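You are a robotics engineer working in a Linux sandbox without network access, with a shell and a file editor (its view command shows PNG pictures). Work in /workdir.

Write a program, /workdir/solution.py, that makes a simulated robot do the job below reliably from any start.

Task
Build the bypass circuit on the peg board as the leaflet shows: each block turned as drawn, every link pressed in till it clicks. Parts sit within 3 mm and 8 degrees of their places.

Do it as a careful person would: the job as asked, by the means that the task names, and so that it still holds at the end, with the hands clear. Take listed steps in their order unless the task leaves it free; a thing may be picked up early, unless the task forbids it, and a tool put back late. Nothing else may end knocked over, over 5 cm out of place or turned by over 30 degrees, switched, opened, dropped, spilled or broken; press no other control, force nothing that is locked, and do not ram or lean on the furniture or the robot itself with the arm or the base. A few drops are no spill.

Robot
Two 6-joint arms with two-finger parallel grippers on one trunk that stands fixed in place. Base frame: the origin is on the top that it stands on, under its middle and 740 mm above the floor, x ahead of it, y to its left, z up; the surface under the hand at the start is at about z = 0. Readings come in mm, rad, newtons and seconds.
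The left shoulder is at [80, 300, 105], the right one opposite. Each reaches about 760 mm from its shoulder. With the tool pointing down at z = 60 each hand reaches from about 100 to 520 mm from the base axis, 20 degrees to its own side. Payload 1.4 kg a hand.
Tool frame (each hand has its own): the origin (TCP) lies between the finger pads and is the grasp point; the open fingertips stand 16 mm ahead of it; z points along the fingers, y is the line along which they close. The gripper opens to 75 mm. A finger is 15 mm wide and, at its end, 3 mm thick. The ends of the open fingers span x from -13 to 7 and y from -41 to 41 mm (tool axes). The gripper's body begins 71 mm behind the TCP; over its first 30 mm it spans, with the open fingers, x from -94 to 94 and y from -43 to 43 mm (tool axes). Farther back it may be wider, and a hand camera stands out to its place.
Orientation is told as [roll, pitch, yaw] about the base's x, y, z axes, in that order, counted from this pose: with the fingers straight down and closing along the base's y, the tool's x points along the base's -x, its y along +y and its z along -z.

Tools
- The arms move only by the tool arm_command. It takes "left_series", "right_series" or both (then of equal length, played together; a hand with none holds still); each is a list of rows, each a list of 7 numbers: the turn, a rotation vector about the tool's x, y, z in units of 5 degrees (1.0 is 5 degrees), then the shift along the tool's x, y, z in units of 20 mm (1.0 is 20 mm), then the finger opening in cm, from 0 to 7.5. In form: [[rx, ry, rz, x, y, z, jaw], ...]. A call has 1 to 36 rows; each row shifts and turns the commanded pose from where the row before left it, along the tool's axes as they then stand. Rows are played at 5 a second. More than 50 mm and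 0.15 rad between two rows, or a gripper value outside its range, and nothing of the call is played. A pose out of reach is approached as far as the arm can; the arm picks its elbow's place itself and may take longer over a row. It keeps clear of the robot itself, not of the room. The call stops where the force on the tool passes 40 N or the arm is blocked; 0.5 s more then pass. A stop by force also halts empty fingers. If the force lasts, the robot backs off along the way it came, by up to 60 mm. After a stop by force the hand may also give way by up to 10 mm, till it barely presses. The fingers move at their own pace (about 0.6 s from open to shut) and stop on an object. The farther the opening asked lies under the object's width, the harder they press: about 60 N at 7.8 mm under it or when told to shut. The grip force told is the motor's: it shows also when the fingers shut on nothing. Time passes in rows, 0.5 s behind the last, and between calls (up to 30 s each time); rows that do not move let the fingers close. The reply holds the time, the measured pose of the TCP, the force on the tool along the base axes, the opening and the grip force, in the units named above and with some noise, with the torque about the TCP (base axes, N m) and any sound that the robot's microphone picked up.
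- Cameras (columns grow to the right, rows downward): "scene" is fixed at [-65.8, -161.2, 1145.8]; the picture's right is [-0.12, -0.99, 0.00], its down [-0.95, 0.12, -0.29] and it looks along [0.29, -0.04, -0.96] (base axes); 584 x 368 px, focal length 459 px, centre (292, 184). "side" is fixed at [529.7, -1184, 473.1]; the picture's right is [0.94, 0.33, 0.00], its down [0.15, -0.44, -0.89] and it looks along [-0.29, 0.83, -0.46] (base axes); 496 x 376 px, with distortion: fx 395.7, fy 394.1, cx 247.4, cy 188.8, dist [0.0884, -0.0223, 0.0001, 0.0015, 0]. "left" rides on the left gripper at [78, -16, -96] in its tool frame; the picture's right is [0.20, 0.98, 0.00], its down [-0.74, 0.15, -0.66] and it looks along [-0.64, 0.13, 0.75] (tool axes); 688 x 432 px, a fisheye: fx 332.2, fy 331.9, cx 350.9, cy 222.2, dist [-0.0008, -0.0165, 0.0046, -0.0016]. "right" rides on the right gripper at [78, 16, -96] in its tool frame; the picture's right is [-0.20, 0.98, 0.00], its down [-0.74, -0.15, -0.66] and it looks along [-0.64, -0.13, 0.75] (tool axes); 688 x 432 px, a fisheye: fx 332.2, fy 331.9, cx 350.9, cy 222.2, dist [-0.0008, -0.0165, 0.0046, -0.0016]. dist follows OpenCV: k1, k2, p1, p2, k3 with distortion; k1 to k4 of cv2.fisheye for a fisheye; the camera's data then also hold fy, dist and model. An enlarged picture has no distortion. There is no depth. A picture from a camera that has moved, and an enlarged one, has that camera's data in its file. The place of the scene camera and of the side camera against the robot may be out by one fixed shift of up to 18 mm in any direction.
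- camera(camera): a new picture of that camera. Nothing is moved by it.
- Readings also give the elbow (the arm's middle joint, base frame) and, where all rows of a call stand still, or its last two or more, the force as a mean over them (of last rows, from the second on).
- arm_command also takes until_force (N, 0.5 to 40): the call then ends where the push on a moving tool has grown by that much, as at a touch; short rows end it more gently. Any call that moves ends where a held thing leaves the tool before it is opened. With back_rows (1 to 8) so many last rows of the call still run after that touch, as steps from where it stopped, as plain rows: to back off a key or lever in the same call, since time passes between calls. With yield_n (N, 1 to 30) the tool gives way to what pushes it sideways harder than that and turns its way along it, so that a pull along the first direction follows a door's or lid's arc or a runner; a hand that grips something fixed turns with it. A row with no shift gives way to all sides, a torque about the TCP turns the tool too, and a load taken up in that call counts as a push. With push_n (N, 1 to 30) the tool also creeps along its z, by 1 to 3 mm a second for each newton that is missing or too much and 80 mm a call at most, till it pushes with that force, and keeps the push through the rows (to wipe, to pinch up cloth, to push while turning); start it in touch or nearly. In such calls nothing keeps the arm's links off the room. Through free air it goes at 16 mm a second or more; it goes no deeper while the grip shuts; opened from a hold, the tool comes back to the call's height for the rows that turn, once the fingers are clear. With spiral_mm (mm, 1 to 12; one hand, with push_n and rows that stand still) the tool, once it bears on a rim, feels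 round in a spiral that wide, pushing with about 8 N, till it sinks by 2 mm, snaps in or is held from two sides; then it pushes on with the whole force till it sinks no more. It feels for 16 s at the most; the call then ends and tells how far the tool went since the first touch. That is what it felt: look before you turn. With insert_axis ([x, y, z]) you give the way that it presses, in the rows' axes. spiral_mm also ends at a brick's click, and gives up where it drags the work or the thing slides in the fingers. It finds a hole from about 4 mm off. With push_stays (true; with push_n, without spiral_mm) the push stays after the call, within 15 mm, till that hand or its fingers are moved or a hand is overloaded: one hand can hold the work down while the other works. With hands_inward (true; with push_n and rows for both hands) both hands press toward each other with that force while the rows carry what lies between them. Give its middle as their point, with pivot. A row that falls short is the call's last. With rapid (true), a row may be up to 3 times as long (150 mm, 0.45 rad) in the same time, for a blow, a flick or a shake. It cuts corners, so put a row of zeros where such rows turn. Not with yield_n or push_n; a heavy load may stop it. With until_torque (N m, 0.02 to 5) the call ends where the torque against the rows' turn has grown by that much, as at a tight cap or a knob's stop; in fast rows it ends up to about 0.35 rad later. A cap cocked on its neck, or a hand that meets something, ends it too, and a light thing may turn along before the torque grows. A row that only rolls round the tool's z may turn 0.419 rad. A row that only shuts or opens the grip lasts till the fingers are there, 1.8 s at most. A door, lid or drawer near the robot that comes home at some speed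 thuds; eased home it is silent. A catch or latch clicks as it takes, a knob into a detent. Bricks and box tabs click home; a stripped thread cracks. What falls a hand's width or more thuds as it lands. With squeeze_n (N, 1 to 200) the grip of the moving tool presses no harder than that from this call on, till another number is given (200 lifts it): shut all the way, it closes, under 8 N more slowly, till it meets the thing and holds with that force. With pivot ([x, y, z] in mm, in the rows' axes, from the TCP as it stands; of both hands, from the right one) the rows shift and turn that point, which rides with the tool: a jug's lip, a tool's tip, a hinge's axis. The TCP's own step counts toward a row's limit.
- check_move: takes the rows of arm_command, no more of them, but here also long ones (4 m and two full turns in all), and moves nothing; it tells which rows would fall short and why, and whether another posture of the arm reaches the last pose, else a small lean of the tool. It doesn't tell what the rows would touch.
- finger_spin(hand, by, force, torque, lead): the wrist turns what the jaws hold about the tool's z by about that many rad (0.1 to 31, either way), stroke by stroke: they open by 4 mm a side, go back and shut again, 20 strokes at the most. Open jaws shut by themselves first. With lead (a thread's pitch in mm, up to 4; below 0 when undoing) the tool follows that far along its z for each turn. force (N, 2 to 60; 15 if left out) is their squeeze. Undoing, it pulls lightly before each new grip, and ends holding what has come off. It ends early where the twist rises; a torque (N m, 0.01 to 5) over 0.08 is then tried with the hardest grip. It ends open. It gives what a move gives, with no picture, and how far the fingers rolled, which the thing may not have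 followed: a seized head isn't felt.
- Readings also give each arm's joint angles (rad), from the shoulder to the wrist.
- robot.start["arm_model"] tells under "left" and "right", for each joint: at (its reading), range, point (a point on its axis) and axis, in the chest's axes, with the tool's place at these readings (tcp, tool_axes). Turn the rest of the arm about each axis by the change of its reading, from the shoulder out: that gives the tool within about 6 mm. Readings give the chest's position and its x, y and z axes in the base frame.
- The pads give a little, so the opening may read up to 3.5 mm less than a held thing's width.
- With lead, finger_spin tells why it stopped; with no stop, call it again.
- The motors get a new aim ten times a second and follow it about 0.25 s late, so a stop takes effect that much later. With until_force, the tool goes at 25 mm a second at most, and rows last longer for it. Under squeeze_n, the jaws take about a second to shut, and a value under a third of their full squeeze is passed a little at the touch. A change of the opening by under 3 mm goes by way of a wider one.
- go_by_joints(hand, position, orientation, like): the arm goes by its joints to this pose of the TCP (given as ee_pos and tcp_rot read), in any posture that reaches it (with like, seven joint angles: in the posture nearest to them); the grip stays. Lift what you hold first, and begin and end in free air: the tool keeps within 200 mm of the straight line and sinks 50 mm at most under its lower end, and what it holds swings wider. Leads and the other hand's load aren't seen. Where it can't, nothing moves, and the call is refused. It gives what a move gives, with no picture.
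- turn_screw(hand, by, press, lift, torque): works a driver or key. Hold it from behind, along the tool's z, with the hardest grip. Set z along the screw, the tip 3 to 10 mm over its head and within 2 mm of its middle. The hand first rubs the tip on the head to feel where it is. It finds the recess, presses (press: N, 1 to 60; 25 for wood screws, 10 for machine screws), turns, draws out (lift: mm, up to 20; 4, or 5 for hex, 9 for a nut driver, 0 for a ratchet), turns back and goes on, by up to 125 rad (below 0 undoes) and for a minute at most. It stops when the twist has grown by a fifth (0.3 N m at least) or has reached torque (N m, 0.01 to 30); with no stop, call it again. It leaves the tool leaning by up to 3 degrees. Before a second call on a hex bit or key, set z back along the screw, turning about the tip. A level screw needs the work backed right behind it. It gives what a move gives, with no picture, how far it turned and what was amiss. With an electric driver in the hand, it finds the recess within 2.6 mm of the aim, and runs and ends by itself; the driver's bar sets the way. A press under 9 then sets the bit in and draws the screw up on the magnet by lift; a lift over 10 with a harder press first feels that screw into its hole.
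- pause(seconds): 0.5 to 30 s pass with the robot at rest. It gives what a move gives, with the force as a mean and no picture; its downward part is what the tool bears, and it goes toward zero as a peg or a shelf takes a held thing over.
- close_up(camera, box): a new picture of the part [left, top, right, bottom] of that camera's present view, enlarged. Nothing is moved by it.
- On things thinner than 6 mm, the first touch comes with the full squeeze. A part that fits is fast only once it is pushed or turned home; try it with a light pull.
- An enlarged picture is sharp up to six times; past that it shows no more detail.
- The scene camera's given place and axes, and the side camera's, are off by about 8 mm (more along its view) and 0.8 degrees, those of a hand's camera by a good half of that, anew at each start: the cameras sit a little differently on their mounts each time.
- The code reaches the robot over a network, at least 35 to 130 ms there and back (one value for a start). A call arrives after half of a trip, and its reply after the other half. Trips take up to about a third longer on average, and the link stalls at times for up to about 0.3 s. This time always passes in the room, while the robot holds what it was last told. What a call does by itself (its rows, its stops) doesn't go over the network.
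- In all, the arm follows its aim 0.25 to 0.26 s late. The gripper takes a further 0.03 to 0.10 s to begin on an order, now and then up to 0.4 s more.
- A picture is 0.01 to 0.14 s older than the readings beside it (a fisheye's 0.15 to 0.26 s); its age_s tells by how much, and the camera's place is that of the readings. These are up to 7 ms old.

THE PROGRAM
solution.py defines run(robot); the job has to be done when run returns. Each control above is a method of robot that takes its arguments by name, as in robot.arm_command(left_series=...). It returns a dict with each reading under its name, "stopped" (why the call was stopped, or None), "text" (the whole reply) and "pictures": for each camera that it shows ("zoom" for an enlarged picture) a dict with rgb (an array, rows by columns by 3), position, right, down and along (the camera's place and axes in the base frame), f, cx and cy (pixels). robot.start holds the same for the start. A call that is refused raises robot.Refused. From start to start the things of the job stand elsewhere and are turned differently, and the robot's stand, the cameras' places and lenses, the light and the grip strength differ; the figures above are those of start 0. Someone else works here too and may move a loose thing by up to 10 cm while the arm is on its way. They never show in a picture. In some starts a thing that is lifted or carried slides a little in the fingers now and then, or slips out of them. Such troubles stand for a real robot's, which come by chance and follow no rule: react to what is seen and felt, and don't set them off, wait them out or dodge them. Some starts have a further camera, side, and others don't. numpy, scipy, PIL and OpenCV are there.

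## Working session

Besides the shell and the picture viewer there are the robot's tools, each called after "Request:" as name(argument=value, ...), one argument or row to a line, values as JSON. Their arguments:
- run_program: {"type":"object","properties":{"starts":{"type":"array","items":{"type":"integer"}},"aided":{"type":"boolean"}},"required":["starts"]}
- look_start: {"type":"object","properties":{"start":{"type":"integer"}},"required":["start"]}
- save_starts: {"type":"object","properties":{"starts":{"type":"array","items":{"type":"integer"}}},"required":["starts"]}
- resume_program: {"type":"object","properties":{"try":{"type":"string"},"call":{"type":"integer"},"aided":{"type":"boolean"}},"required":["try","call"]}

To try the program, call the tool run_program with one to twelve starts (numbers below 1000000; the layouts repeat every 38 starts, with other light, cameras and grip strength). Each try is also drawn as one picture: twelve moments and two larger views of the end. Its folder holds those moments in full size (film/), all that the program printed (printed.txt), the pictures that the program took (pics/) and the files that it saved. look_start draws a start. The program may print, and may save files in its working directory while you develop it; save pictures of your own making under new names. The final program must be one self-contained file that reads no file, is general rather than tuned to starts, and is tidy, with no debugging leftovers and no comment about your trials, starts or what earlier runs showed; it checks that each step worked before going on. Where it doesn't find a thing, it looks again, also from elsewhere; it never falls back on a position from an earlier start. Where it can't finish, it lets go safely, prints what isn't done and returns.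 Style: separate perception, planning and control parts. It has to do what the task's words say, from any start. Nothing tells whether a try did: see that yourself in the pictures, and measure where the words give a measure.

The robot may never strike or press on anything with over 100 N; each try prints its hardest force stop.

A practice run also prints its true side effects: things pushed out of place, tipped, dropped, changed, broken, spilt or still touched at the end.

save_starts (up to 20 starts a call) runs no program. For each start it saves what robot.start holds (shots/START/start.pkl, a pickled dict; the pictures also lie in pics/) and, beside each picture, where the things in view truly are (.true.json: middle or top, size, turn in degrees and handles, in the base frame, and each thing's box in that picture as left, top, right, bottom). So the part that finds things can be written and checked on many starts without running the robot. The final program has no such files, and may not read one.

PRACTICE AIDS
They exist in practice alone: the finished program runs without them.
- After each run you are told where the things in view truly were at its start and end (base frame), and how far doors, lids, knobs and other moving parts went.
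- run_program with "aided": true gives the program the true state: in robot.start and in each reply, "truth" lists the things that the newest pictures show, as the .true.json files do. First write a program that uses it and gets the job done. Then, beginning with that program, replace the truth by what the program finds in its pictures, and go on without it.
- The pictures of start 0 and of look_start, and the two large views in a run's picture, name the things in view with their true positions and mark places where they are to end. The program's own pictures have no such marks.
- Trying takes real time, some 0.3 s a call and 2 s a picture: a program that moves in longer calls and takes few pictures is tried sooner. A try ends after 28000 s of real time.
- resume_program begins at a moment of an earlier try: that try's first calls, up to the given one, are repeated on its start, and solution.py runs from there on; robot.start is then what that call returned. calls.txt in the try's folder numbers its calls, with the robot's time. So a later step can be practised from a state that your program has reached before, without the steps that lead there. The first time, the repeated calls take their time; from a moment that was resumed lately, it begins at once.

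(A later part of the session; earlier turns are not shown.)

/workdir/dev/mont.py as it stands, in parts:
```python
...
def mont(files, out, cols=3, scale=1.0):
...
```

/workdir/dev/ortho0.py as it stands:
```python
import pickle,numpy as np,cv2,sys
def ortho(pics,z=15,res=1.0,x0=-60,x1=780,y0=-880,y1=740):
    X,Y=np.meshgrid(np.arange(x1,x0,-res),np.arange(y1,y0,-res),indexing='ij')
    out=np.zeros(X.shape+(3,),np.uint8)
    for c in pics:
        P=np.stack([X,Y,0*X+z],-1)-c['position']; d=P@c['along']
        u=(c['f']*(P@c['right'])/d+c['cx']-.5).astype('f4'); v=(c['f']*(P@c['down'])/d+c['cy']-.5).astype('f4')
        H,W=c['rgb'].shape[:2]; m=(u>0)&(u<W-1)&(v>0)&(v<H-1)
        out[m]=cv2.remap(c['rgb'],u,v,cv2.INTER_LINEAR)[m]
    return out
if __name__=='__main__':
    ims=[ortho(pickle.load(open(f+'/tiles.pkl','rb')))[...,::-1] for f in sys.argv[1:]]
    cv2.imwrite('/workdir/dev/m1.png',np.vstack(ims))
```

Request:
run_program(
  starts=[1,2,4,5,6,7,9,10,11,12,13,14],
)

```text
start 1: the program ran to its end; ended at 13 s after 16 calls; force stops 0; side effects: none; picture: runs/006_start1/film.png
truly, at the start (base frame, mm): inlet block middle [193.0, 249.0, 9.0], turned -162.0 degrees; outlet block middle [75.0, 468.0, 9.0], turned -83.0 degrees; tee block middle [437.0, 435.0, 9.0], turned -163.0 degrees; tee block middle [265.0, 650.0, 9.0], turned 141.0 degrees; coil block middle [323.0, 530.0, 9.0], turned 43.0 degrees; sensor block middle [177.0, 323.0, 9.0], turned -22.0 degrees; elbow block middle [361.0, 436.0, 9.0], turned 104.0 degrees; elbow block middle [145.0, 587.0, 9.0], turned 179.0 degrees; elbow block middle [195.0, 466.0, 9.0], turned 16.0 degrees; elbow block middle [383.0, 634.0, 9.0], turned 69.0 degrees; short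 link middle [293.0, 100.0, 9.0], turned 35.0 degrees; short link middle [176.0, -98.0, 9.0], turned -173.0 degrees; short link middle [348.0, -206.0, 9.0], turned 57.0 degrees; short link middle [413.0, -155.0, 9.0], turned -92.0 degrees; short link middle [187.0, 16.0, 9.0], turned -31.0 degrees; short link middle [585.0, 11.0, 9.0], turned -105.0 degrees
truly, at the end (base frame, mm): inlet block middle [193.0, 249.0, 9.0], turned -162.0 degrees; outlet block middle [75.0, 468.0, 9.0], turned -83.0 degrees; tee block middle [437.0, 435.0, 9.0], turned -163.0 degrees; tee block middle [265.0, 650.0, 9.0], turned 141.0 degrees; coil block middle [323.0, 530.0, 9.0], turned 43.0 degrees; sensor block middle [177.0, 323.0, 9.0], turned -22.0 degrees; elbow block middle [361.0, 436.0, 9.0], turned 104.0 degrees; elbow block middle [145.0, 587.0, 9.0], turned 179.0 degrees; elbow block middle [195.0, 466.0, 9.0], turned 16.0 degrees; elbow block middle [383.0, 634.0, 9.0], turned 69.0 degrees; short link middle [293.0, 100.0, 9.0], turned 35.0 degrees; short link middle [176.0, -98.0, 9.0], turned -173.0 degrees; short link middle [348.0, -206.0, 9.0], turned 57.0 degrees; short link middle [413.0, -155.0, 9.0], turned -92.0 degrees; short link middle [187.0, 16.0, 9.0], turned -31.0 degrees; short link middle [585.0, 11.0, 9.0], turned -105.0 degrees

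start 2: the program ran to its end; ended at 13 s after 14 calls; force stops 0; side effects: none; picture: runs/006_start2/film.png
truly, at the start (base frame, mm): inlet block middle [189.0, -7.0, 9.0], turned -160.0 degrees; outlet block middle [255.0, 128.0, 9.0], turned -66.0 degrees; tee block middle [490.0, 59.0, 9.0], turned -136.0 degrees; tee block middle [465.0, -98.0, 9.0], turned 97.0 degrees; coil block middle [215.0, 205.0, 9.0], turned 111.0 degrees; sensor block middle [472.0, -19.0, 9.0], turned -48.0 degrees; elbow block middle [84.0, -41.0, 9.0], turned 79.0 degrees; elbow block middle [124.0, -205.0, 9.0], turned -59.0 degrees; elbow block middle [309.0, -41.0, 9.0], turned 103.0 degrees; elbow block middle [366.0, 133.0, 9.0], turned 86.0 degrees; short link middle [210.0, -254.0, 9.0], turned -84.0 degrees; short link middle [299.0, -684.0, 9.0], turned -72.0 degrees; short link middle [381.0, -683.0, 9.0], turned 160.0 degrees; short link middle [311.0, -392.0, 11.0], turned 94.0 degrees; short link middle [484.0, -339.0, 9.0], turned 126.0 degrees; short link middle [143.0, -357.0, 9.0], turned 30.0 degrees
truly, at the end (base frame, mm): inlet block middle [189.0, -7.0, 9.0], turned -160.0 degrees; outlet block middle [255.0, 128.0, 9.0], turned -66.0 degrees; tee block middle [490.0, 59.0, 9.0], turned -136.0 degrees; tee block middle [465.0, -98.0, 9.0], turned 97.0 degrees; coil block middle [215.0, 205.0, 9.0], turned 111.0 degrees; sensor block middle [472.0, -19.0, 9.0], turned -48.0 degrees; elbow block middle [84.0, -41.0, 9.0], turned 79.0 degrees; elbow block middle [124.0, -205.0, 9.0], turned -59.0 degrees; elbow block middle [309.0, -41.0, 9.0], turned 103.0 degrees; elbow block middle [366.0, 133.0, 9.0], turned 86.0 degrees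; short link middle [210.0, -254.0, 9.0], turned -84.0 degrees; short link middle [299.0, -684.0, 9.0], turned -72.0 degrees; short link middle [381.0, -683.0, 9.0], turned 160.0 degrees; short link middle [311.0, -392.0, 11.0], turned 94.0 degrees; short link middle [484.0, -339.0, 9.0], turned 126.0 degrees; short link middle [143.0, -357.0, 9.0], turned 30.0 degrees

start 4: the program ran to its end; ended at 13 s after 19 calls; force stops 0; side effects: none; picture: runs/006_start4/film.png
truly, at the start (base frame, mm): inlet block middle [216.0, -312.0, 9.0], turned 7.0 degrees; outlet block middle [381.0, -123.0, 9.0], turned -78.0 degrees; tee block middle [202.0, -197.0, 9.0], turned 107.0 degrees; tee block middle [285.0, -174.0, 9.0], turned -160.0 degrees; coil block middle [48.0, -164.0, 9.0], turned 139.0 degrees; sensor block middle [335.0, 21.0, 9.0], turned 39.0 degrees; elbow block middle [68.0, -86.0, 9.0], turned 25.0 degrees; elbow block middle [132.0, 64.0, 9.0], turned 81.0 degrees; elbow block middle [315.0, -61.0, 9.0], turned 61.0 degrees; elbow block middle [516.0, -77.0, 9.0], turned 100.0 degrees; short link middle [346.0, -801.0, 9.0], turned 86.0 degrees; short link middle [112.0, -464.0, 9.0], turned 81.0 degrees; short link middle [559.0, -683.0, 9.0], turned -2.0 degrees; short link middle [141.0, -398.0, 9.0], turned -122.0 degrees; short link middle [189.0, -523.0, 9.0], turned 66.0 degrees; short link middle [109.0, -573.0, 9.0], turned 76.0 degrees
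truly, at the end (base frame, mm): inlet block middle [216.0, -312.0, 9.0], turned 7.0 degrees; outlet block middle [381.0, -123.0, 9.0], turned -78.0 degrees; tee block middle [202.0, -197.0, 9.0], turned 107.0 degrees; tee block middle [285.0, -174.0, 9.0], turned -160.0 degrees; coil block middle [48.0, -164.0, 9.0], turned 139.0 degrees; sensor block middle [335.0, 21.0, 9.0], turned 39.0 degrees; elbow block middle [68.0, -86.0, 9.0], turned 25.0 degrees; elbow block middle [132.0, 64.0, 9.0], turned 81.0 degrees; elbow block middle [315.0, -61.0, 9.0], turned 61.0 degrees; elbow block middle [516.0, -77.0, 9.0], turned 100.0 degrees; short link middle [346.0, -801.0, 9.0], turned 86.0 degrees; short link middle [112.0, -464.0, 9.0], turned 81.0 degrees; short link middle [559.0, -683.0, 9.0], turned -2.0 degrees; short link middle [141.0, -398.0, 9.0], turned -122.0 degrees; short link middle [189.0, -523.0, 9.0], turned 66.0 degrees; short link middle [109.0, -573.0, 9.0], turned 76.0 degrees

start 5: the program ran to its end; ended at 13 s after 14 calls; force stops 0; side effects: none; picture: runs/006_start5/film.png
truly, at the start (base frame, mm): inlet block middle [493.0, 350.0, 9.0], turned -25.0 degrees; outlet block middle [155.0, 385.0, 9.0], turned 132.0 degrees; tee block middle [232.0, 213.0, 9.0], turned -23.0 degrees; tee block middle [218.0, 129.0, 9.0], turned 147.0 degrees; coil block middle [468.0, 282.0, 9.0], turned -177.0 degrees; sensor block middle [475.0, 123.0, 9.0], turned 57.0 degrees; elbow block middle [364.0, 229.0, 9.0], turned -14.0 degrees; elbow block middle [129.0, 141.0, 9.0], turned 83.0 degrees; elbow block middle [554.0, 252.0, 9.0], turned -74.0 degrees; elbow block middle [335.0, 391.0, 9.0], turned -60.0 degrees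; short link middle [238.0, 31.0, 6.0], turned -123.0 degrees; short link middle [155.0, 10.0, 9.0], turned 104.0 degrees; short link middle [479.0, -181.0, 9.0], turned 120.0 degrees; short link middle [178.0, -356.0, 9.0], turned -42.0 degrees; short link middle [166.0, -217.0, 9.0], turned 29.0 degrees; short link middle [163.0, -441.0, 9.0], turned -37.0 degrees
truly, at the end (base frame, mm): inlet block middle [493.0, 350.0, 9.0], turned -25.0 degrees; outlet block middle [155.0, 385.0, 9.0], turned 132.0 degrees; tee block middle [232.0, 213.0, 9.0], turned -23.0 degrees; tee block middle [218.0, 129.0, 9.0], turned 147.0 degrees; coil block middle [468.0, 282.0, 9.0], turned -177.0 degrees; sensor block middle [475.0, 123.0, 9.0], turned 57.0 degrees; elbow block middle [364.0, 229.0, 9.0], turned -14.0 degrees; elbow block middle [129.0, 141.0, 9.0], turned 83.0 degrees; elbow block middle [554.0, 252.0, 9.0], turned -74.0 degrees; elbow block middle [335.0, 391.0, 9.0], turned -60.0 degrees; short link middle [238.0, 31.0, 6.0], turned -123.0 degrees; short link middle [155.0, 10.0, 9.0], turned 104.0 degrees; short link middle [479.0, -181.0, 9.0], turned 120.0 degrees; short link middle [178.0, -356.0, 9.0], turned -42.0 degrees; short link middle [166.0, -217.0, 9.0], turned 29.0 degrees; short link middle [163.0, -441.0, 9.0], turned -37.0 degrees

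start 6: the program ran to its end; ended at 12 s after 16 calls; force stops 0; side effects: none; picture: runs/006_start6/film.png
truly, at the start (base frame, mm): inlet block middle [378.0, 224.0, 9.0], turned -133.0 degrees; outlet block middle [581.0, 4.0, 9.0], turned -159.0 degrees; tee block middle [196.0, -14.0, 9.0], turned 13.0 degrees; tee block middle [365.0, -33.0, 9.0], turned 50.0 degrees; coil block middle [102.0, -181.0, 9.0], turned -151.0 degrees; sensor block middle [440.0, -82.0, 9.0], turned 79.0 degrees; elbow block middle [87.0, 8.0, 9.0], turned 37.0 degrees; elbow block middle [470.0, 45.0, 9.0], turned 8.0 degrees; elbow block middle [275.0, -80.0, 9.0], turned 5.0 degrees; elbow block middle [124.0, 100.0, 9.0], turned -131.0 degrees; short link middle [274.0, -398.0, 9.0], turned -56.0 degrees; short link middle [196.0, -278.0, 9.0], turned 4.0 degrees; short link middle [334.0, -677.0, 9.0], turned -127.0 degrees; short link middle [181.0, -638.0, 9.0], turned 28.0 degrees; short link middle [285.0, -621.0, 11.0], turned -116.0 degrees; short link middle [497.0, -441.0, 9.0], turned 0.0 degrees
truly, at the end (base frame, mm): inlet block middle [378.0, 224.0, 9.0], turned -133.0 degrees; outlet block middle [581.0, 4.0, 9.0], turned -159.0 degrees; tee block middle [196.0, -14.0, 9.0], turned 13.0 degrees; tee block middle [365.0, -33.0, 9.0], turned 50.0 degrees; coil block middle [102.0, -181.0, 9.0], turned -151.0 degrees; sensor block middle [440.0, -82.0, 9.0], turned 79.0 degrees; elbow block middle [87.0, 8.0, 9.0], turned 37.0 degrees; elbow block middle [470.0, 45.0, 9.0], turned 8.0 degrees; elbow block middle [275.0, -80.0, 9.0], turned 5.0 degrees; elbow block middle [124.0, 100.0, 9.0], turned -131.0 degrees; short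 link middle [274.0, -398.0, 9.0], turned -56.0 degrees; short link middle [196.0, -278.0, 9.0], turned 4.0 degrees; short link middle [334.0, -677.0, 9.0], turned -127.0 degrees; short link middle [181.0, -638.0, 9.0], turned 28.0 degrees; short link middle [285.0, -621.0, 11.0], turned -116.0 degrees; short link middle [497.0, -441.0, 9.0], turned 0.0 degrees

start 7: the program ran to its end; ended at 13 s after 16 calls; force stops 0; side effects: none; picture: runs/006_start7/film.png
truly, at the start (base frame, mm): inlet block middle [151.0, 14.0, 9.0], turned -92.0 degrees; outlet block middle [332.0, 175.0, 9.0], turned -170.0 degrees; tee block middle [201.0, 474.0, 9.0], turned 42.0 degrees; tee block middle [535.0, 293.0, 9.0], turned -56.0 degrees; coil block middle [284.0, 251.0, 9.0], turned 98.0 degrees; sensor block middle [315.0, 379.0, 9.0], turned -53.0 degrees; elbow block middle [187.0, 220.0, 9.0], turned 7.0 degrees; elbow block middle [392.0, 299.0, 9.0], turned -83.0 degrees; elbow block middle [419.0, 162.0, 9.0], turned 13.0 degrees; elbow block middle [347.0, 477.0, 9.0], turned -147.0 degrees; short link middle [253.0, -158.0, 9.0], turned -143.0 degrees; short link middle [116.0, -96.0, 9.0], turned -31.0 degrees; short link middle [45.0, -141.0, 9.0], turned -77.0 degrees; short link middle [85.0, -46.0, 9.0], turned -176.0 degrees; short link middle [228.0, -397.0, 9.0], turned 20.0 degrees; short link middle [330.0, -434.0, 9.0], turned -111.0 degrees
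truly, at the end (base frame, mm): inlet block middle [151.0, 14.0, 9.0], turned -92.0 degrees; outlet block middle [332.0, 175.0, 9.0], turned -170.0 degrees; tee block middle [201.0, 474.0, 9.0], turned 42.0 degrees; tee block middle [535.0, 293.0, 9.0], turned -56.0 degrees; coil block middle [284.0, 251.0, 9.0], turned 98.0 degrees; sensor block middle [315.0, 379.0, 9.0], turned -53.0 degrees; elbow block middle [187.0, 220.0, 9.0], turned 7.0 degrees; elbow block middle [392.0, 299.0, 9.0], turned -83.0 degrees; elbow block middle [419.0, 162.0, 9.0], turned 13.0 degrees; elbow block middle [347.0, 477.0, 9.0], turned -147.0 degrees; short link middle [253.0, -158.0, 9.0], turned -143.0 degrees; short link middle [116.0, -96.0, 9.0], turned -31.0 degrees; short link middle [45.0, -141.0, 9.0], turned -77.0 degrees; short link middle [85.0, -46.0, 9.0], turned -176.0 degrees; short link middle [228.0, -397.0, 9.0], turned 20.0 degrees; short link middle [330.0, -434.0, 9.0], turned -111.0 degrees

start 9: the program ran to its end; ended at 14 s after 14 calls; force stops 0; side effects: none; picture: runs/006_start9/film.png
truly, at the start (base frame, mm): inlet block middle [444.0, -54.0, 9.0], turned 144.0 degrees; outlet block middle [372.0, -65.0, 9.0], turned 90.0 degrees; tee block middle [133.0, 59.0, 9.0], turned 136.0 degrees; tee block middle [463.0, 60.0, 9.0], turned -157.0 degrees; coil block middle [252.0, -6.0, 9.0], turned 152.0 degrees; sensor block middle [147.0, -171.0, 9.0], turned -151.0 degrees; elbow block middle [174.0, 179.0, 9.0], turned -17.0 degrees; elbow block middle [109.0, -58.0, 9.0], turned 129.0 degrees; elbow block middle [289.0, 172.0, 9.0], turned -143.0 degrees; elbow block middle [392.0, 131.0, 9.0], turned -122.0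 degrees; short link middle [585.0, -514.0, 9.0], turned 77.0 degrees; short link middle [311.0, -400.0, 9.0], turned -127.0 degrees; short link middle [370.0, -708.0, 9.0], turned 63.0 degrees; short link middle [215.0, -581.0, 9.0], turned 130.0 degrees; short link middle [162.0, -514.0, 9.0], turned 41.0 degrees; short link middle [220.0, -356.0, 9.0], turned 143.0 degrees
truly, at the end (base frame, mm): inlet block middle [444.0, -54.0, 9.0], turned 144.0 degrees; outlet block middle [372.0, -65.0, 9.0], turned 90.0 degrees; tee block middle [133.0, 59.0, 9.0], turned 136.0 degrees; tee block middle [463.0, 60.0, 9.0], turned -157.0 degrees; coil block middle [252.0, -6.0, 9.0], turned 152.0 degrees; sensor block middle [147.0, -171.0, 9.0], turned -151.0 degrees; elbow block middle [174.0, 179.0, 9.0], turned -17.0 degrees; elbow block middle [109.0, -58.0, 9.0], turned 129.0 degrees; elbow block middle [289.0, 172.0, 9.0], turned -143.0 degrees; elbow block middle [392.0, 131.0, 9.0], turned -122.0 degrees; short link middle [585.0, -514.0, 9.0], turned 77.0 degrees; short link middle [311.0, -400.0, 9.0], turned -127.0 degrees; short link middle [370.0, -708.0, 9.0], turned 63.0 degrees; short link middle [215.0, -581.0, 9.0], turned 130.0 degrees; short link middle [162.0, -514.0, 9.0], turned 41.0 degrees; short link middle [220.0, -356.0, 9.0], turned 143.0 degrees

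start 10: the program ran to its end; ended at 13 s after 14 calls; force stops 0; side effects: none; picture: runs/006_start10/film.png
truly, at the start (base frame, mm): inlet block middle [361.0, 265.0, 9.0], turned 19.0 degrees; outlet block middle [387.0, 439.0, 9.0], turned 105.0 degrees; tee block middle [209.0, 185.0, 9.0], turned -31.0 degrees; tee block middle [560.0, 313.0, 9.0], turned 93.0 degrees; coil block middle [303.0, 520.0, 9.0], turned 85.0 degrees; sensor block middle [462.0, 375.0, 9.0], turned 130.0 degrees; elbow block middle [250.0, 324.0, 9.0], turned -132.0 degrees; elbow block middle [277.0, 224.0, 9.0], turned 12.0 degrees; elbow block middle [455.0, 239.0, 9.0], turned -68.0 degrees; elbow block middle [139.0, 432.0, 9.0], turned -40.0 degrees; short link middle [92.0, -64.0, 9.0], turned 24.0 degrees; short link middle [144.0, -168.0, 9.0], turned -110.0 degrees; short link middle [608.0, -270.0, 9.0], turned 104.0 degrees; short link middle [192.0, -302.0, 9.0], turned -101.0 degrees; short link middle [182.0, -105.0, 9.0], turned 11.0 degrees; short link middle [280.0, -364.0, 9.0], turned 101.0 degrees
truly, at the end (base frame, mm): inlet block middle [361.0, 265.0, 9.0], turned 19.0 degrees; outlet block middle [387.0, 439.0, 9.0], turned 105.0 degrees; tee block middle [209.0, 185.0, 9.0], turned -31.0 degrees; tee block middle [560.0, 313.0, 9.0], turned 93.0 degrees; coil block middle [303.0, 520.0, 9.0], turned 85.0 degrees; sensor block middle [462.0, 375.0, 9.0], turned 130.0 degrees; elbow block middle [250.0, 324.0, 9.0], turned -132.0 degrees; elbow block middle [277.0, 224.0, 9.0], turned 12.0 degrees; elbow block middle [455.0, 239.0, 9.0], turned -68.0 degrees; elbow block middle [139.0, 432.0, 9.0], turned -40.0 degrees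; short link middle [92.0, -64.0, 9.0], turned 24.0 degrees; short link middle [144.0, -168.0, 9.0], turned -110.0 degrees; short link middle [608.0, -270.0, 9.0], turned 104.0 degrees; short link middle [192.0, -302.0, 9.0], turned -101.0 degrees; short link middle [182.0, -105.0, 9.0], turned 11.0 degrees; short link middle [280.0, -364.0, 9.0], turned 101.0 degrees

start 11: the program ran to its end; ended at 12 s after 16 calls; force stops 0; side effects: none; picture: runs/006_start11/film.png
truly, at the start (base frame, mm): inlet block middle [294.0, 52.0, 9.0], turned 12.0 degrees; outlet block middle [93.0, -46.0, 9.0], turned -145.0 degrees; tee block middle [434.0, 158.0, 9.0], turned -159.0 degrees; tee block middle [207.0, 37.0, 9.0], turned 118.0 degrees; coil block middle [458.0, -76.0, 9.0], turned 163.0 degrees; sensor block middle [492.0, 11.0, 9.0], turned -68.0 degrees; elbow block middle [210.0, -229.0, 9.0], turned -62.0 degrees; elbow block middle [244.0, -60.0, 9.0], turned -68.0 degrees; elbow block middle [332.0, -34.0, 9.0], turned -124.0 degrees; elbow block middle [97.0, 37.0, 9.0], turned -85.0 degrees; short link middle [616.0, -570.0, 9.0], turned -172.0 degrees; short link middle [244.0, -406.0, 9.0], turned -16.0 degrees; short link middle [177.0, -516.0, 9.0], turned -135.0 degrees; short link middle [393.0, -410.0, 9.0], turned 26.0 degrees; short link middle [484.0, -407.0, 9.0], turned -119.0 degrees; short link middle [308.0, -397.0, 6.0], turned -21.0 degrees
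truly, at the end (base frame, mm): inlet block middle [294.0, 52.0, 9.0], turned 12.0 degrees; outlet block middle [93.0, -46.0, 9.0], turned -145.0 degrees; tee block middle [434.0, 158.0, 9.0], turned -159.0 degrees; tee block middle [207.0, 37.0, 9.0], turned 118.0 degrees; coil block middle [458.0, -76.0, 9.0], turned 163.0 degrees; sensor block middle [492.0, 11.0, 9.0], turned -68.0 degrees; elbow block middle [210.0, -229.0, 9.0], turned -62.0 degrees; elbow block middle [244.0, -60.0, 9.0], turned -68.0 degrees; elbow block middle [332.0, -34.0, 9.0], turned -124.0 degrees; elbow block middle [97.0, 37.0, 9.0], turned -85.0 degrees; short link middle [616.0, -570.0, 9.0], turned -172.0 degrees; short link middle [244.0, -406.0, 9.0], turned -16.0 degrees; short link middle [177.0, -516.0, 9.0], turned -135.0 degrees; short link middle [393.0, -410.0, 9.0], turned 26.0 degrees; short link middle [484.0, -407.0, 9.0], turned -119.0 degrees; short link middle [308.0, -397.0, 6.0], turned -21.0 degrees

start 12: the program ran to its end; ended at 14 s after 17 calls; force stops 0; side effects: none; picture: runs/006_start12/film.png
truly, at the start (base frame, mm): inlet block middle [33.0, 108.0, 9.0], turned -130.0 degrees; outlet block middle [385.0, 277.0, 9.0], turned 59.0 degrees; tee block middle [279.0, 143.0, 9.0], turned -159.0 degrees; tee block middle [526.0, 159.0, 9.0], turned 9.0 degrees; coil block middle [118.0, 51.0, 9.0], turned 136.0 degrees; sensor block middle [401.0, 153.0, 9.0], turned -83.0 degrees; elbow block middle [366.0, 85.0, 9.0], turned -43.0 degrees; elbow block middle [535.0, 252.0, 9.0], turned -11.0 degrees; elbow block middle [261.0, 273.0, 9.0], turned -172.0 degrees; elbow block middle [481.0, 83.0, 9.0], turned 112.0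 degrees; short link middle [134.0, -36.0, 9.0], turned 8.0 degrees; short link middle [497.0, -425.0, 9.0], turned 95.0 degrees; short link middle [204.0, -203.0, 9.0], turned -12.0 degrees; short link middle [287.0, -264.0, 9.0], turned -16.0 degrees; short link middle [517.0, -504.0, 9.0], turned -91.0 degrees; short link middle [120.0, -219.0, 9.0], turned -63.0 degrees
truly, at the end (base frame, mm): inlet block middle [33.0, 108.0, 9.0], turned -130.0 degrees; outlet block middle [385.0, 277.0, 9.0], turned 59.0 degrees; tee block middle [279.0, 143.0, 9.0], turned -159.0 degrees; tee block middle [526.0, 159.0, 9.0], turned 9.0 degrees; coil block middle [118.0, 51.0, 9.0], turned 136.0 degrees; sensor block middle [401.0, 153.0, 9.0], turned -83.0 degrees; elbow block middle [366.0, 85.0, 9.0], turned -43.0 degrees; elbow block middle [535.0, 252.0, 9.0], turned -11.0 degrees; elbow block middle [261.0, 273.0, 9.0], turned -172.0 degrees; elbow block middle [481.0, 83.0, 9.0], turned 112.0 degrees; short link middle [134.0, -36.0, 9.0], turned 8.0 degrees; short link middle [497.0, -425.0, 9.0], turned 95.0 degrees; short link middle [204.0, -203.0, 9.0], turned -12.0 degrees; short link middle [287.0, -264.0, 9.0], turned -16.0 degrees; short link middle [517.0, -504.0, 9.0], turned -91.0 degrees; short link middle [120.0, -219.0, 9.0], turned -63.0 degrees

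start 13: the program ran to its end; ended at 13 s after 14 calls; force stops 0; side effects: none; picture: runs/006_start13/film.png
truly, at the start (base frame, mm): inlet block middle [419.0, -72.0, 9.0], turned -148.0 degrees; outlet block middle [624.0, 83.0, 9.0], turned 141.0 degrees; tee block middle [222.0, -374.0, 9.0], turned -146.0 degrees; tee block middle [93.0, -50.0, 9.0], turned -89.0 degrees; coil block middle [282.0, -78.0, 9.0], turned -145.0 degrees; sensor block middle [436.0, 5.0, 9.0], turned -1.0 degrees; elbow block middle [199.0, -34.0, 9.0], turned 40.0 degrees; elbow block middle [205.0, -148.0, 9.0], turned 178.0 degrees; elbow block middle [372.0, 233.0, 9.0], turned -90.0 degrees; elbow block middle [514.0, 58.0, 9.0], turned 1.0 degrees; short link middle [215.0, -288.0, 9.0], turned 82.0 degrees; short link middle [149.0, -328.0, 9.0], turned -112.0 degrees; short link middle [308.0, -670.0, 9.0], turned 134.0 degrees; short link middle [202.0, -515.0, 9.0], turned 76.0 degrees; short link middle [448.0, -651.0, 9.0], turned 17.0 degrees; short link middle [110.0, -516.0, 9.0], turned 147.0 degrees
truly, at the end (base frame, mm): inlet block middle [419.0, -72.0, 9.0], turned -148.0 degrees; outlet block middle [624.0, 83.0, 9.0], turned 141.0 degrees; tee block middle [222.0, -374.0, 9.0], turned -146.0 degrees; tee block middle [93.0, -50.0, 9.0], turned -89.0 degrees; coil block middle [282.0, -78.0, 9.0], turned -145.0 degrees; sensor block middle [436.0, 5.0, 9.0], turned -1.0 degrees; elbow block middle [199.0, -34.0, 9.0], turned 40.0 degrees; elbow block middle [205.0, -148.0, 9.0], turned 178.0 degrees; elbow block middle [372.0, 233.0, 9.0], turned -90.0 degrees; elbow block middle [514.0, 58.0, 9.0], turned 1.0 degrees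; short link middle [215.0, -288.0, 9.0], turned 82.0 degrees; short link middle [149.0, -328.0, 9.0], turned -112.0 degrees; short link middle [308.0, -670.0, 9.0], turned 134.0 degrees; short link middle [202.0, -515.0, 9.0], turned 76.0 degrees; short link middle [448.0, -651.0, 9.0], turned 17.0 degrees; short link middle [110.0, -516.0, 9.0], turned 147.0 degrees

start 14: the program ran to its end; ended at 13 s after 17 calls; force stops 0; side effects: none; picture: runs/006_start14/film.png
truly, at the start (base frame, mm): inlet block middle [302.0, 11.0, 9.0], turned -56.0 degrees; outlet block middle [415.0, 139.0, 9.0], turned -82.0 degrees; tee block middle [197.0, -359.0, 9.0], turned -83.0 degrees; tee block middle [558.0, 47.0, 9.0], turned -122.0 degrees; coil block middle [226.0, 15.0, 9.0], turned -100.0 degrees; sensor block middle [491.0, -27.0, 9.0], turned 16.0 degrees; elbow block middle [280.0, 172.0, 9.0], turned 134.0 degrees; elbow block middle [407.0, 44.0, 9.0], turned -103.0 degrees; elbow block middle [291.0, -58.0, 9.0], turned 70.0 degrees; elbow block middle [221.0, -103.0, 9.0], turned -9.0 degrees; short link middle [432.0, -628.0, 9.0], turned -166.0 degrees; short link middle [292.0, -710.0, 9.0], turned -153.0 degrees; short link middle [198.0, -206.0, 9.0], turned 96.0 degrees; short link middle [527.0, -511.0, 9.0], turned -57.0 degrees; short link middle [324.0, -647.0, 9.0], turned -115.0 degrees; short link middle [488.0, -417.0, 9.0], turned 102.0 degrees
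truly, at the end (base frame, mm): inlet block middle [302.0, 11.0, 9.0], turned -56.0 degrees; outlet block middle [415.0, 139.0, 9.0], turned -82.0 degrees; tee block middle [197.0, -359.0, 9.0], turned -83.0 degrees; tee block middle [558.0, 47.0, 9.0], turned -122.0 degrees; coil block middle [226.0, 15.0, 9.0], turned -100.0 degrees; sensor block middle [491.0, -27.0, 9.0], turned 16.0 degrees; elbow block middle [280.0, 172.0, 9.0], turned 134.0 degrees; elbow block middle [407.0, 44.0, 9.0], turned -103.0 degrees; elbow block middle [291.0, -58.0, 9.0], turned 70.0 degrees; elbow block middle [221.0, -103.0, 9.0], turned -9.0 degrees; short link middle [432.0, -628.0, 9.0], turned -166.0 degrees; short link middle [292.0, -710.0, 9.0], turned -153.0 degrees; short link middle [198.0, -206.0, 9.0], turned 96.0 degrees; short link middle [527.0, -511.0, 9.0], turned -57.0 degrees; short link middle [324.0, -647.0, 9.0], turned -115.0 degrees; short link middle [488.0, -417.0, 9.0], turned 102.0 degrees
```

Request:
run_program(
  starts=[15,16,17,18,19],
)

```text
start 15: the program ran to its end; ended at 13 s after 14 calls; force stops 0; side effects: none; picture: runs/007_start15/film.png
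truly, at the start (base frame, mm): inlet block middle [196.0, 80.0, 9.0], turned -124.0 degrees; outlet block middle [470.0, 287.0, 9.0], turned 37.0 degrees; tee block middle [93.0, 59.0, 9.0], turned 26.0 degrees; tee block middle [191.0, 156.0, 9.0], turned 179.0 degrees; coil block middle [211.0, 231.0, 9.0], turned 47.0 degrees; sensor block middle [351.0, 469.0, 9.0], turned 68.0 degrees; elbow block middle [250.0, 423.0, 9.0], turned -138.0 degrees; elbow block middle [287.0, 302.0, 9.0], turned 139.0 degrees; elbow block middle [585.0, 363.0, 9.0], turned 30.0 degrees; elbow block middle [169.0, 371.0, 9.0], turned 54.0 degrees; short link middle [469.0, -214.0, 6.0], turned 89.0 degrees; short link middle [132.0, -86.0, 9.0], turned 4.0 degrees; short link middle [452.0, -338.0, 9.0], turned 167.0 degrees; short link middle [195.0, -63.0, 9.0], turned 167.0 degrees; short link middle [282.0, -104.0, 9.0], turned 155.0 degrees; short link middle [395.0, -100.0, 9.0], turned -44.0 degrees
truly, at the end (base frame, mm): inlet block middle [196.0, 80.0, 9.0], turned -124.0 degrees; outlet block middle [470.0, 287.0, 9.0], turned 37.0 degrees; tee block middle [93.0, 59.0, 9.0], turned 26.0 degrees; tee block middle [191.0, 156.0, 9.0], turned 179.0 degrees; coil block middle [211.0, 231.0, 9.0], turned 47.0 degrees; sensor block middle [351.0, 469.0, 9.0], turned 68.0 degrees; elbow block middle [250.0, 423.0, 9.0], turned -138.0 degrees; elbow block middle [287.0, 302.0, 9.0], turned 139.0 degrees; elbow block middle [585.0, 363.0, 9.0], turned 30.0 degrees; elbow block middle [169.0, 371.0, 9.0], turned 54.0 degrees; short link middle [469.0, -214.0, 6.0], turned 89.0 degrees; short link middle [132.0, -86.0, 9.0], turned 4.0 degrees; short link middle [452.0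, -338.0, 9.0], turned 167.0 degrees; short link middle [195.0, -63.0, 9.0], turned 167.0 degrees; short link middle [282.0, -104.0, 9.0], turned 155.0 degrees; short link middle [395.0, -100.0, 9.0], turned -44.0 degrees

start 16: the program ran to its end; ended at 13 s after 14 calls; force stops 0; side effects: none; picture: runs/007_start16/film.png
truly, at the start (base frame, mm): inlet block middle [288.0, -44.0, 9.0], turned 162.0 degrees; outlet block middle [431.0, 98.0, 9.0], turned 18.0 degrees; tee block middle [279.0, 83.0, 9.0], turned 54.0 degrees; tee block middle [150.0, -211.0, 9.0], turned 142.0 degrees; coil block middle [191.0, -32.0, 9.0], turned -159.0 degrees; sensor block middle [500.0, -103.0, 9.0], turned -163.0 degrees; elbow block middle [111.0, -31.0, 9.0], turned 85.0 degrees; elbow block middle [107.0, 156.0, 9.0], turned -31.0 degrees; elbow block middle [535.0, 38.0, 9.0], turned -116.0 degrees; elbow block middle [266.0, 248.0, 9.0], turned 177.0 degrees; short link middle [578.0, -550.0, 9.0], turned 40.0 degrees; short link middle [418.0, -636.0, 9.0], turned 17.0 degrees; short link middle [238.0, -338.0, 11.0], turned -177.0 degrees; short link middle [511.0, -394.0, 9.0], turned -129.0 degrees; short link middle [306.0, -673.0, 9.0], turned 117.0 degrees; short link middle [138.0, -518.0, 9.0], turned 179.0 degrees
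truly, at the end (base frame, mm): inlet block middle [288.0, -44.0, 9.0], turned 162.0 degrees; outlet block middle [431.0, 98.0, 9.0], turned 18.0 degrees; tee block middle [279.0, 83.0, 9.0], turned 54.0 degrees; tee block middle [150.0, -211.0, 9.0], turned 142.0 degrees; coil block middle [191.0, -32.0, 9.0], turned -159.0 degrees; sensor block middle [500.0, -103.0, 9.0], turned -163.0 degrees; elbow block middle [111.0, -31.0, 9.0], turned 85.0 degrees; elbow block middle [107.0, 156.0, 9.0], turned -31.0 degrees; elbow block middle [535.0, 38.0, 9.0], turned -116.0 degrees; elbow block middle [266.0, 248.0, 9.0], turned 177.0 degrees; short link middle [578.0, -550.0, 9.0], turned 40.0 degrees; short link middle [418.0, -636.0, 9.0], turned 17.0 degrees; short link middle [238.0, -338.0, 11.0], turned -177.0 degrees; short link middle [511.0, -394.0, 9.0], turned -129.0 degrees; short link middle [306.0, -673.0, 9.0], turned 117.0 degrees; short link middle [138.0, -518.0, 9.0], turned 179.0 degrees

start 17: the program ran to its end; ended at 13 s after 17 calls; force stops 0; side effects: none; picture: runs/007_start17/film.png
truly, at the start (base frame, mm): inlet block middle [212.0, 366.0, 9.0], turned -135.0 degrees; outlet block middle [447.0, 435.0, 9.0], turned 165.0 degrees; tee block middle [187.0, 506.0, 9.0], turned 70.0 degrees; tee block middle [472.0, 512.0, 9.0], turned -137.0 degrees; coil block middle [403.0, 245.0, 9.0], turned 23.0 degrees; sensor block middle [371.0, 393.0, 9.0], turned -168.0 degrees; elbow block middle [144.0, 278.0, 9.0], turned 104.0 degrees; elbow block middle [184.0, 70.0, 9.0], turned 40.0 degrees; elbow block middle [480.0, 238.0, 9.0], turned 63.0 degrees; elbow block middle [552.0, 389.0, 9.0], turned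 -46.0 degrees; short link middle [298.0, 251.0, 9.0], turned 25.0 degrees; short link middle [173.0, -272.0, 9.0], turned 129.0 degrees; short link middle [233.0, -3.0, 6.0], turned -36.0 degrees; short link middle [509.0, -254.0, 9.0], turned -106.0 degrees; short link middle [487.0, -74.0, 9.0], turned -100.0 degrees; short link middle [332.0, -392.0, 9.0], turned 54.0 degrees
truly, at the end (base frame, mm): inlet block middle [212.0, 366.0, 9.0], turned -135.0 degrees; outlet block middle [447.0, 435.0, 9.0], turned 165.0 degrees; tee block middle [187.0, 506.0, 9.0], turned 70.0 degrees; tee block middle [472.0, 512.0, 9.0], turned -137.0 degrees; coil block middle [403.0, 245.0, 9.0], turned 23.0 degrees; sensor block middle [371.0, 393.0, 9.0], turned -168.0 degrees; elbow block middle [144.0, 278.0, 9.0], turned 104.0 degrees; elbow block middle [184.0, 70.0, 9.0], turned 40.0 degrees; elbow block middle [480.0, 238.0, 9.0], turned 63.0 degrees; elbow block middle [552.0, 389.0, 9.0], turned -46.0 degrees; short link middle [298.0, 251.0, 9.0], turned 25.0 degrees; short link middle [173.0, -272.0, 9.0], turned 129.0 degrees; short link middle [233.0, -3.0, 6.0], turned -36.0 degrees; short link middle [509.0, -254.0, 9.0], turned -106.0 degrees; short link middle [487.0, -74.0, 9.0], turned -100.0 degrees; short link middle [332.0, -392.0, 9.0], turned 54.0 degrees

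start 18: the program ran to its end; ended at 14 s after 17 calls; force stops 0; side effects: none; picture: runs/007_start18/film.png
truly, at the start (base frame, mm): inlet block middle [463.0, 109.0, 9.0], turned 81.0 degrees; outlet block middle [186.0, -143.0, 9.0], turned -97.0 degrees; tee block middle [187.0, -1.0, 9.0], turned 115.0 degrees; tee block middle [443.0, 37.0, 9.0], turned 82.0 degrees; coil block middle [231.0, 213.0, 9.0], turned 23.0 degrees; sensor block middle [435.0, -47.0, 9.0], turned -88.0 degrees; elbow block middle [342.0, 131.0, 9.0], turned 117.0 degrees; elbow block middle [532.0, -12.0, 9.0], turned 73.0 degrees; elbow block middle [264.0, -15.0, 9.0], turned 81.0 degrees; elbow block middle [336.0, 0.0, 9.0], turned 149.0 degrees; short link middle [213.0, -225.0, 9.0], turned -14.0 degrees; short link middle [117.0, -592.0, 9.0], turned 81.0 degrees; short link middle [442.0, -636.0, 9.0], turned -9.0 degrees; short link middle [489.0, -350.0, 9.0], turned 79.0 degrees; short link middle [193.0, -402.0, 9.0], turned -145.0 degrees; short link middle [324.0, -395.0, 9.0], turned 98.0 degrees
truly, at the end (base frame, mm): inlet block middle [463.0, 109.0, 9.0], turned 81.0 degrees; outlet block middle [186.0, -143.0, 9.0], turned -97.0 degrees; tee block middle [187.0, -1.0, 9.0], turned 115.0 degrees; tee block middle [443.0, 37.0, 9.0], turned 82.0 degrees; coil block middle [231.0, 213.0, 9.0], turned 23.0 degrees; sensor block middle [435.0, -47.0, 9.0], turned -88.0 degrees; elbow block middle [342.0, 131.0, 9.0], turned 117.0 degrees; elbow block middle [532.0, -12.0, 9.0], turned 73.0 degrees; elbow block middle [264.0, -15.0, 9.0], turned 81.0 degrees; elbow block middle [336.0, 0.0, 9.0], turned 149.0 degrees; short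 link middle [213.0, -225.0, 9.0], turned -14.0 degrees; short link middle [117.0, -592.0, 9.0], turned 81.0 degrees; short link middle [442.0, -636.0, 9.0], turned -9.0 degrees; short link middle [489.0, -350.0, 9.0], turned 79.0 degrees; short link middle [193.0, -402.0, 9.0], turned -145.0 degrees; short link middle [324.0, -395.0, 9.0], turned 98.0 degrees

start 19: the program ran to its end; ended at 12 s after 14 calls; force stops 0; side effects: none; picture: runs/007_start19/film.png
truly, at the start (base frame, mm): inlet block middle [110.0, 174.0, 9.0], turned 39.0 degrees; outlet block middle [333.0, 309.0, 9.0], turned 117.0 degrees; tee block middle [144.0, 295.0, 9.0], turned 109.0 degrees; tee block middle [303.0, 148.0, 9.0], turned -149.0 degrees; coil block middle [379.0, 231.0, 9.0], turned -114.0 degrees; sensor block middle [491.0, 217.0, 9.0], turned 101.0 degrees; elbow block middle [358.0, 410.0, 9.0], turned 117.0 degrees; elbow block middle [445.0, 141.0, 9.0], turned 143.0 degrees; elbow block middle [199.0, -49.0, 9.0], turned 36.0 degrees; elbow block middle [196.0, 148.0, 9.0], turned -117.0 degrees; short link middle [476.0, -216.0, 9.0], turned 144.0 degrees; short link middle [165.0, -324.0, 9.0], turned -1.0 degrees; short link middle [379.0, -502.0, 9.0], turned -4.0 degrees; short link middle [503.0, -295.0, 9.0], turned -86.0 degrees; short link middle [227.0, -388.0, 14.0], turned 33.0 degrees; short link middle [207.0, -128.0, 9.0], turned 178.0 degrees
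truly, at the end (base frame, mm): inlet block middle [110.0, 174.0, 9.0], turned 39.0 degrees; outlet block middle [333.0, 309.0, 9.0], turned 117.0 degrees; tee block middle [144.0, 295.0, 9.0], turned 109.0 degrees; tee block middle [303.0, 148.0, 9.0], turned -149.0 degrees; coil block middle [379.0, 231.0, 9.0], turned -114.0 degrees; sensor block middle [491.0, 217.0, 9.0], turned 101.0 degrees; elbow block middle [358.0, 410.0, 9.0], turned 117.0 degrees; elbow block middle [445.0, 141.0, 9.0], turned 143.0 degrees; elbow block middle [199.0, -49.0, 9.0], turned 36.0 degrees; elbow block middle [196.0, 148.0, 9.0], turned -117.0 degrees; short link middle [476.0, -216.0, 9.0], turned 144.0 degrees; short link middle [165.0, -324.0, 9.0], turned -1.0 degrees; short link middle [379.0, -502.0, 9.0], turned -4.0 degrees; short link middle [503.0, -295.0, 9.0], turned -86.0 degrees; short link middle [227.0, -388.0, 14.0], turned 33.0 degrees; short link middle [207.0, -128.0, 9.0], turned 178.0 degrees
```

```bash
cd /workdir
cat > dev/t.py <<'E'
import glob,sys; sys.path.insert(0,'/workdir/dev')
from ortho0 import *; from mont import mont
ims=[]
for i in range(20):
    f=glob.glob(f'/workdir/runs/00[567]_start{i}')[0]
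    im=ortho(pickle.load(open(f+'/tiles.pkl','rb')),res=1.0,x0=-20,x1=720,y0=-860,y1=700)[...,::-1].copy()
    cv2.putText(im,str(i),(20,700),0,2,(0,0,255),4); ims.append(im)
mont(ims[:10],'/workdir/dev/m1.png',2,0.55); mont(ims[10:],'/workdir/dev/m2.png',2,0.55)
E
python3 dev/t.py
```

```text
(no output)
```

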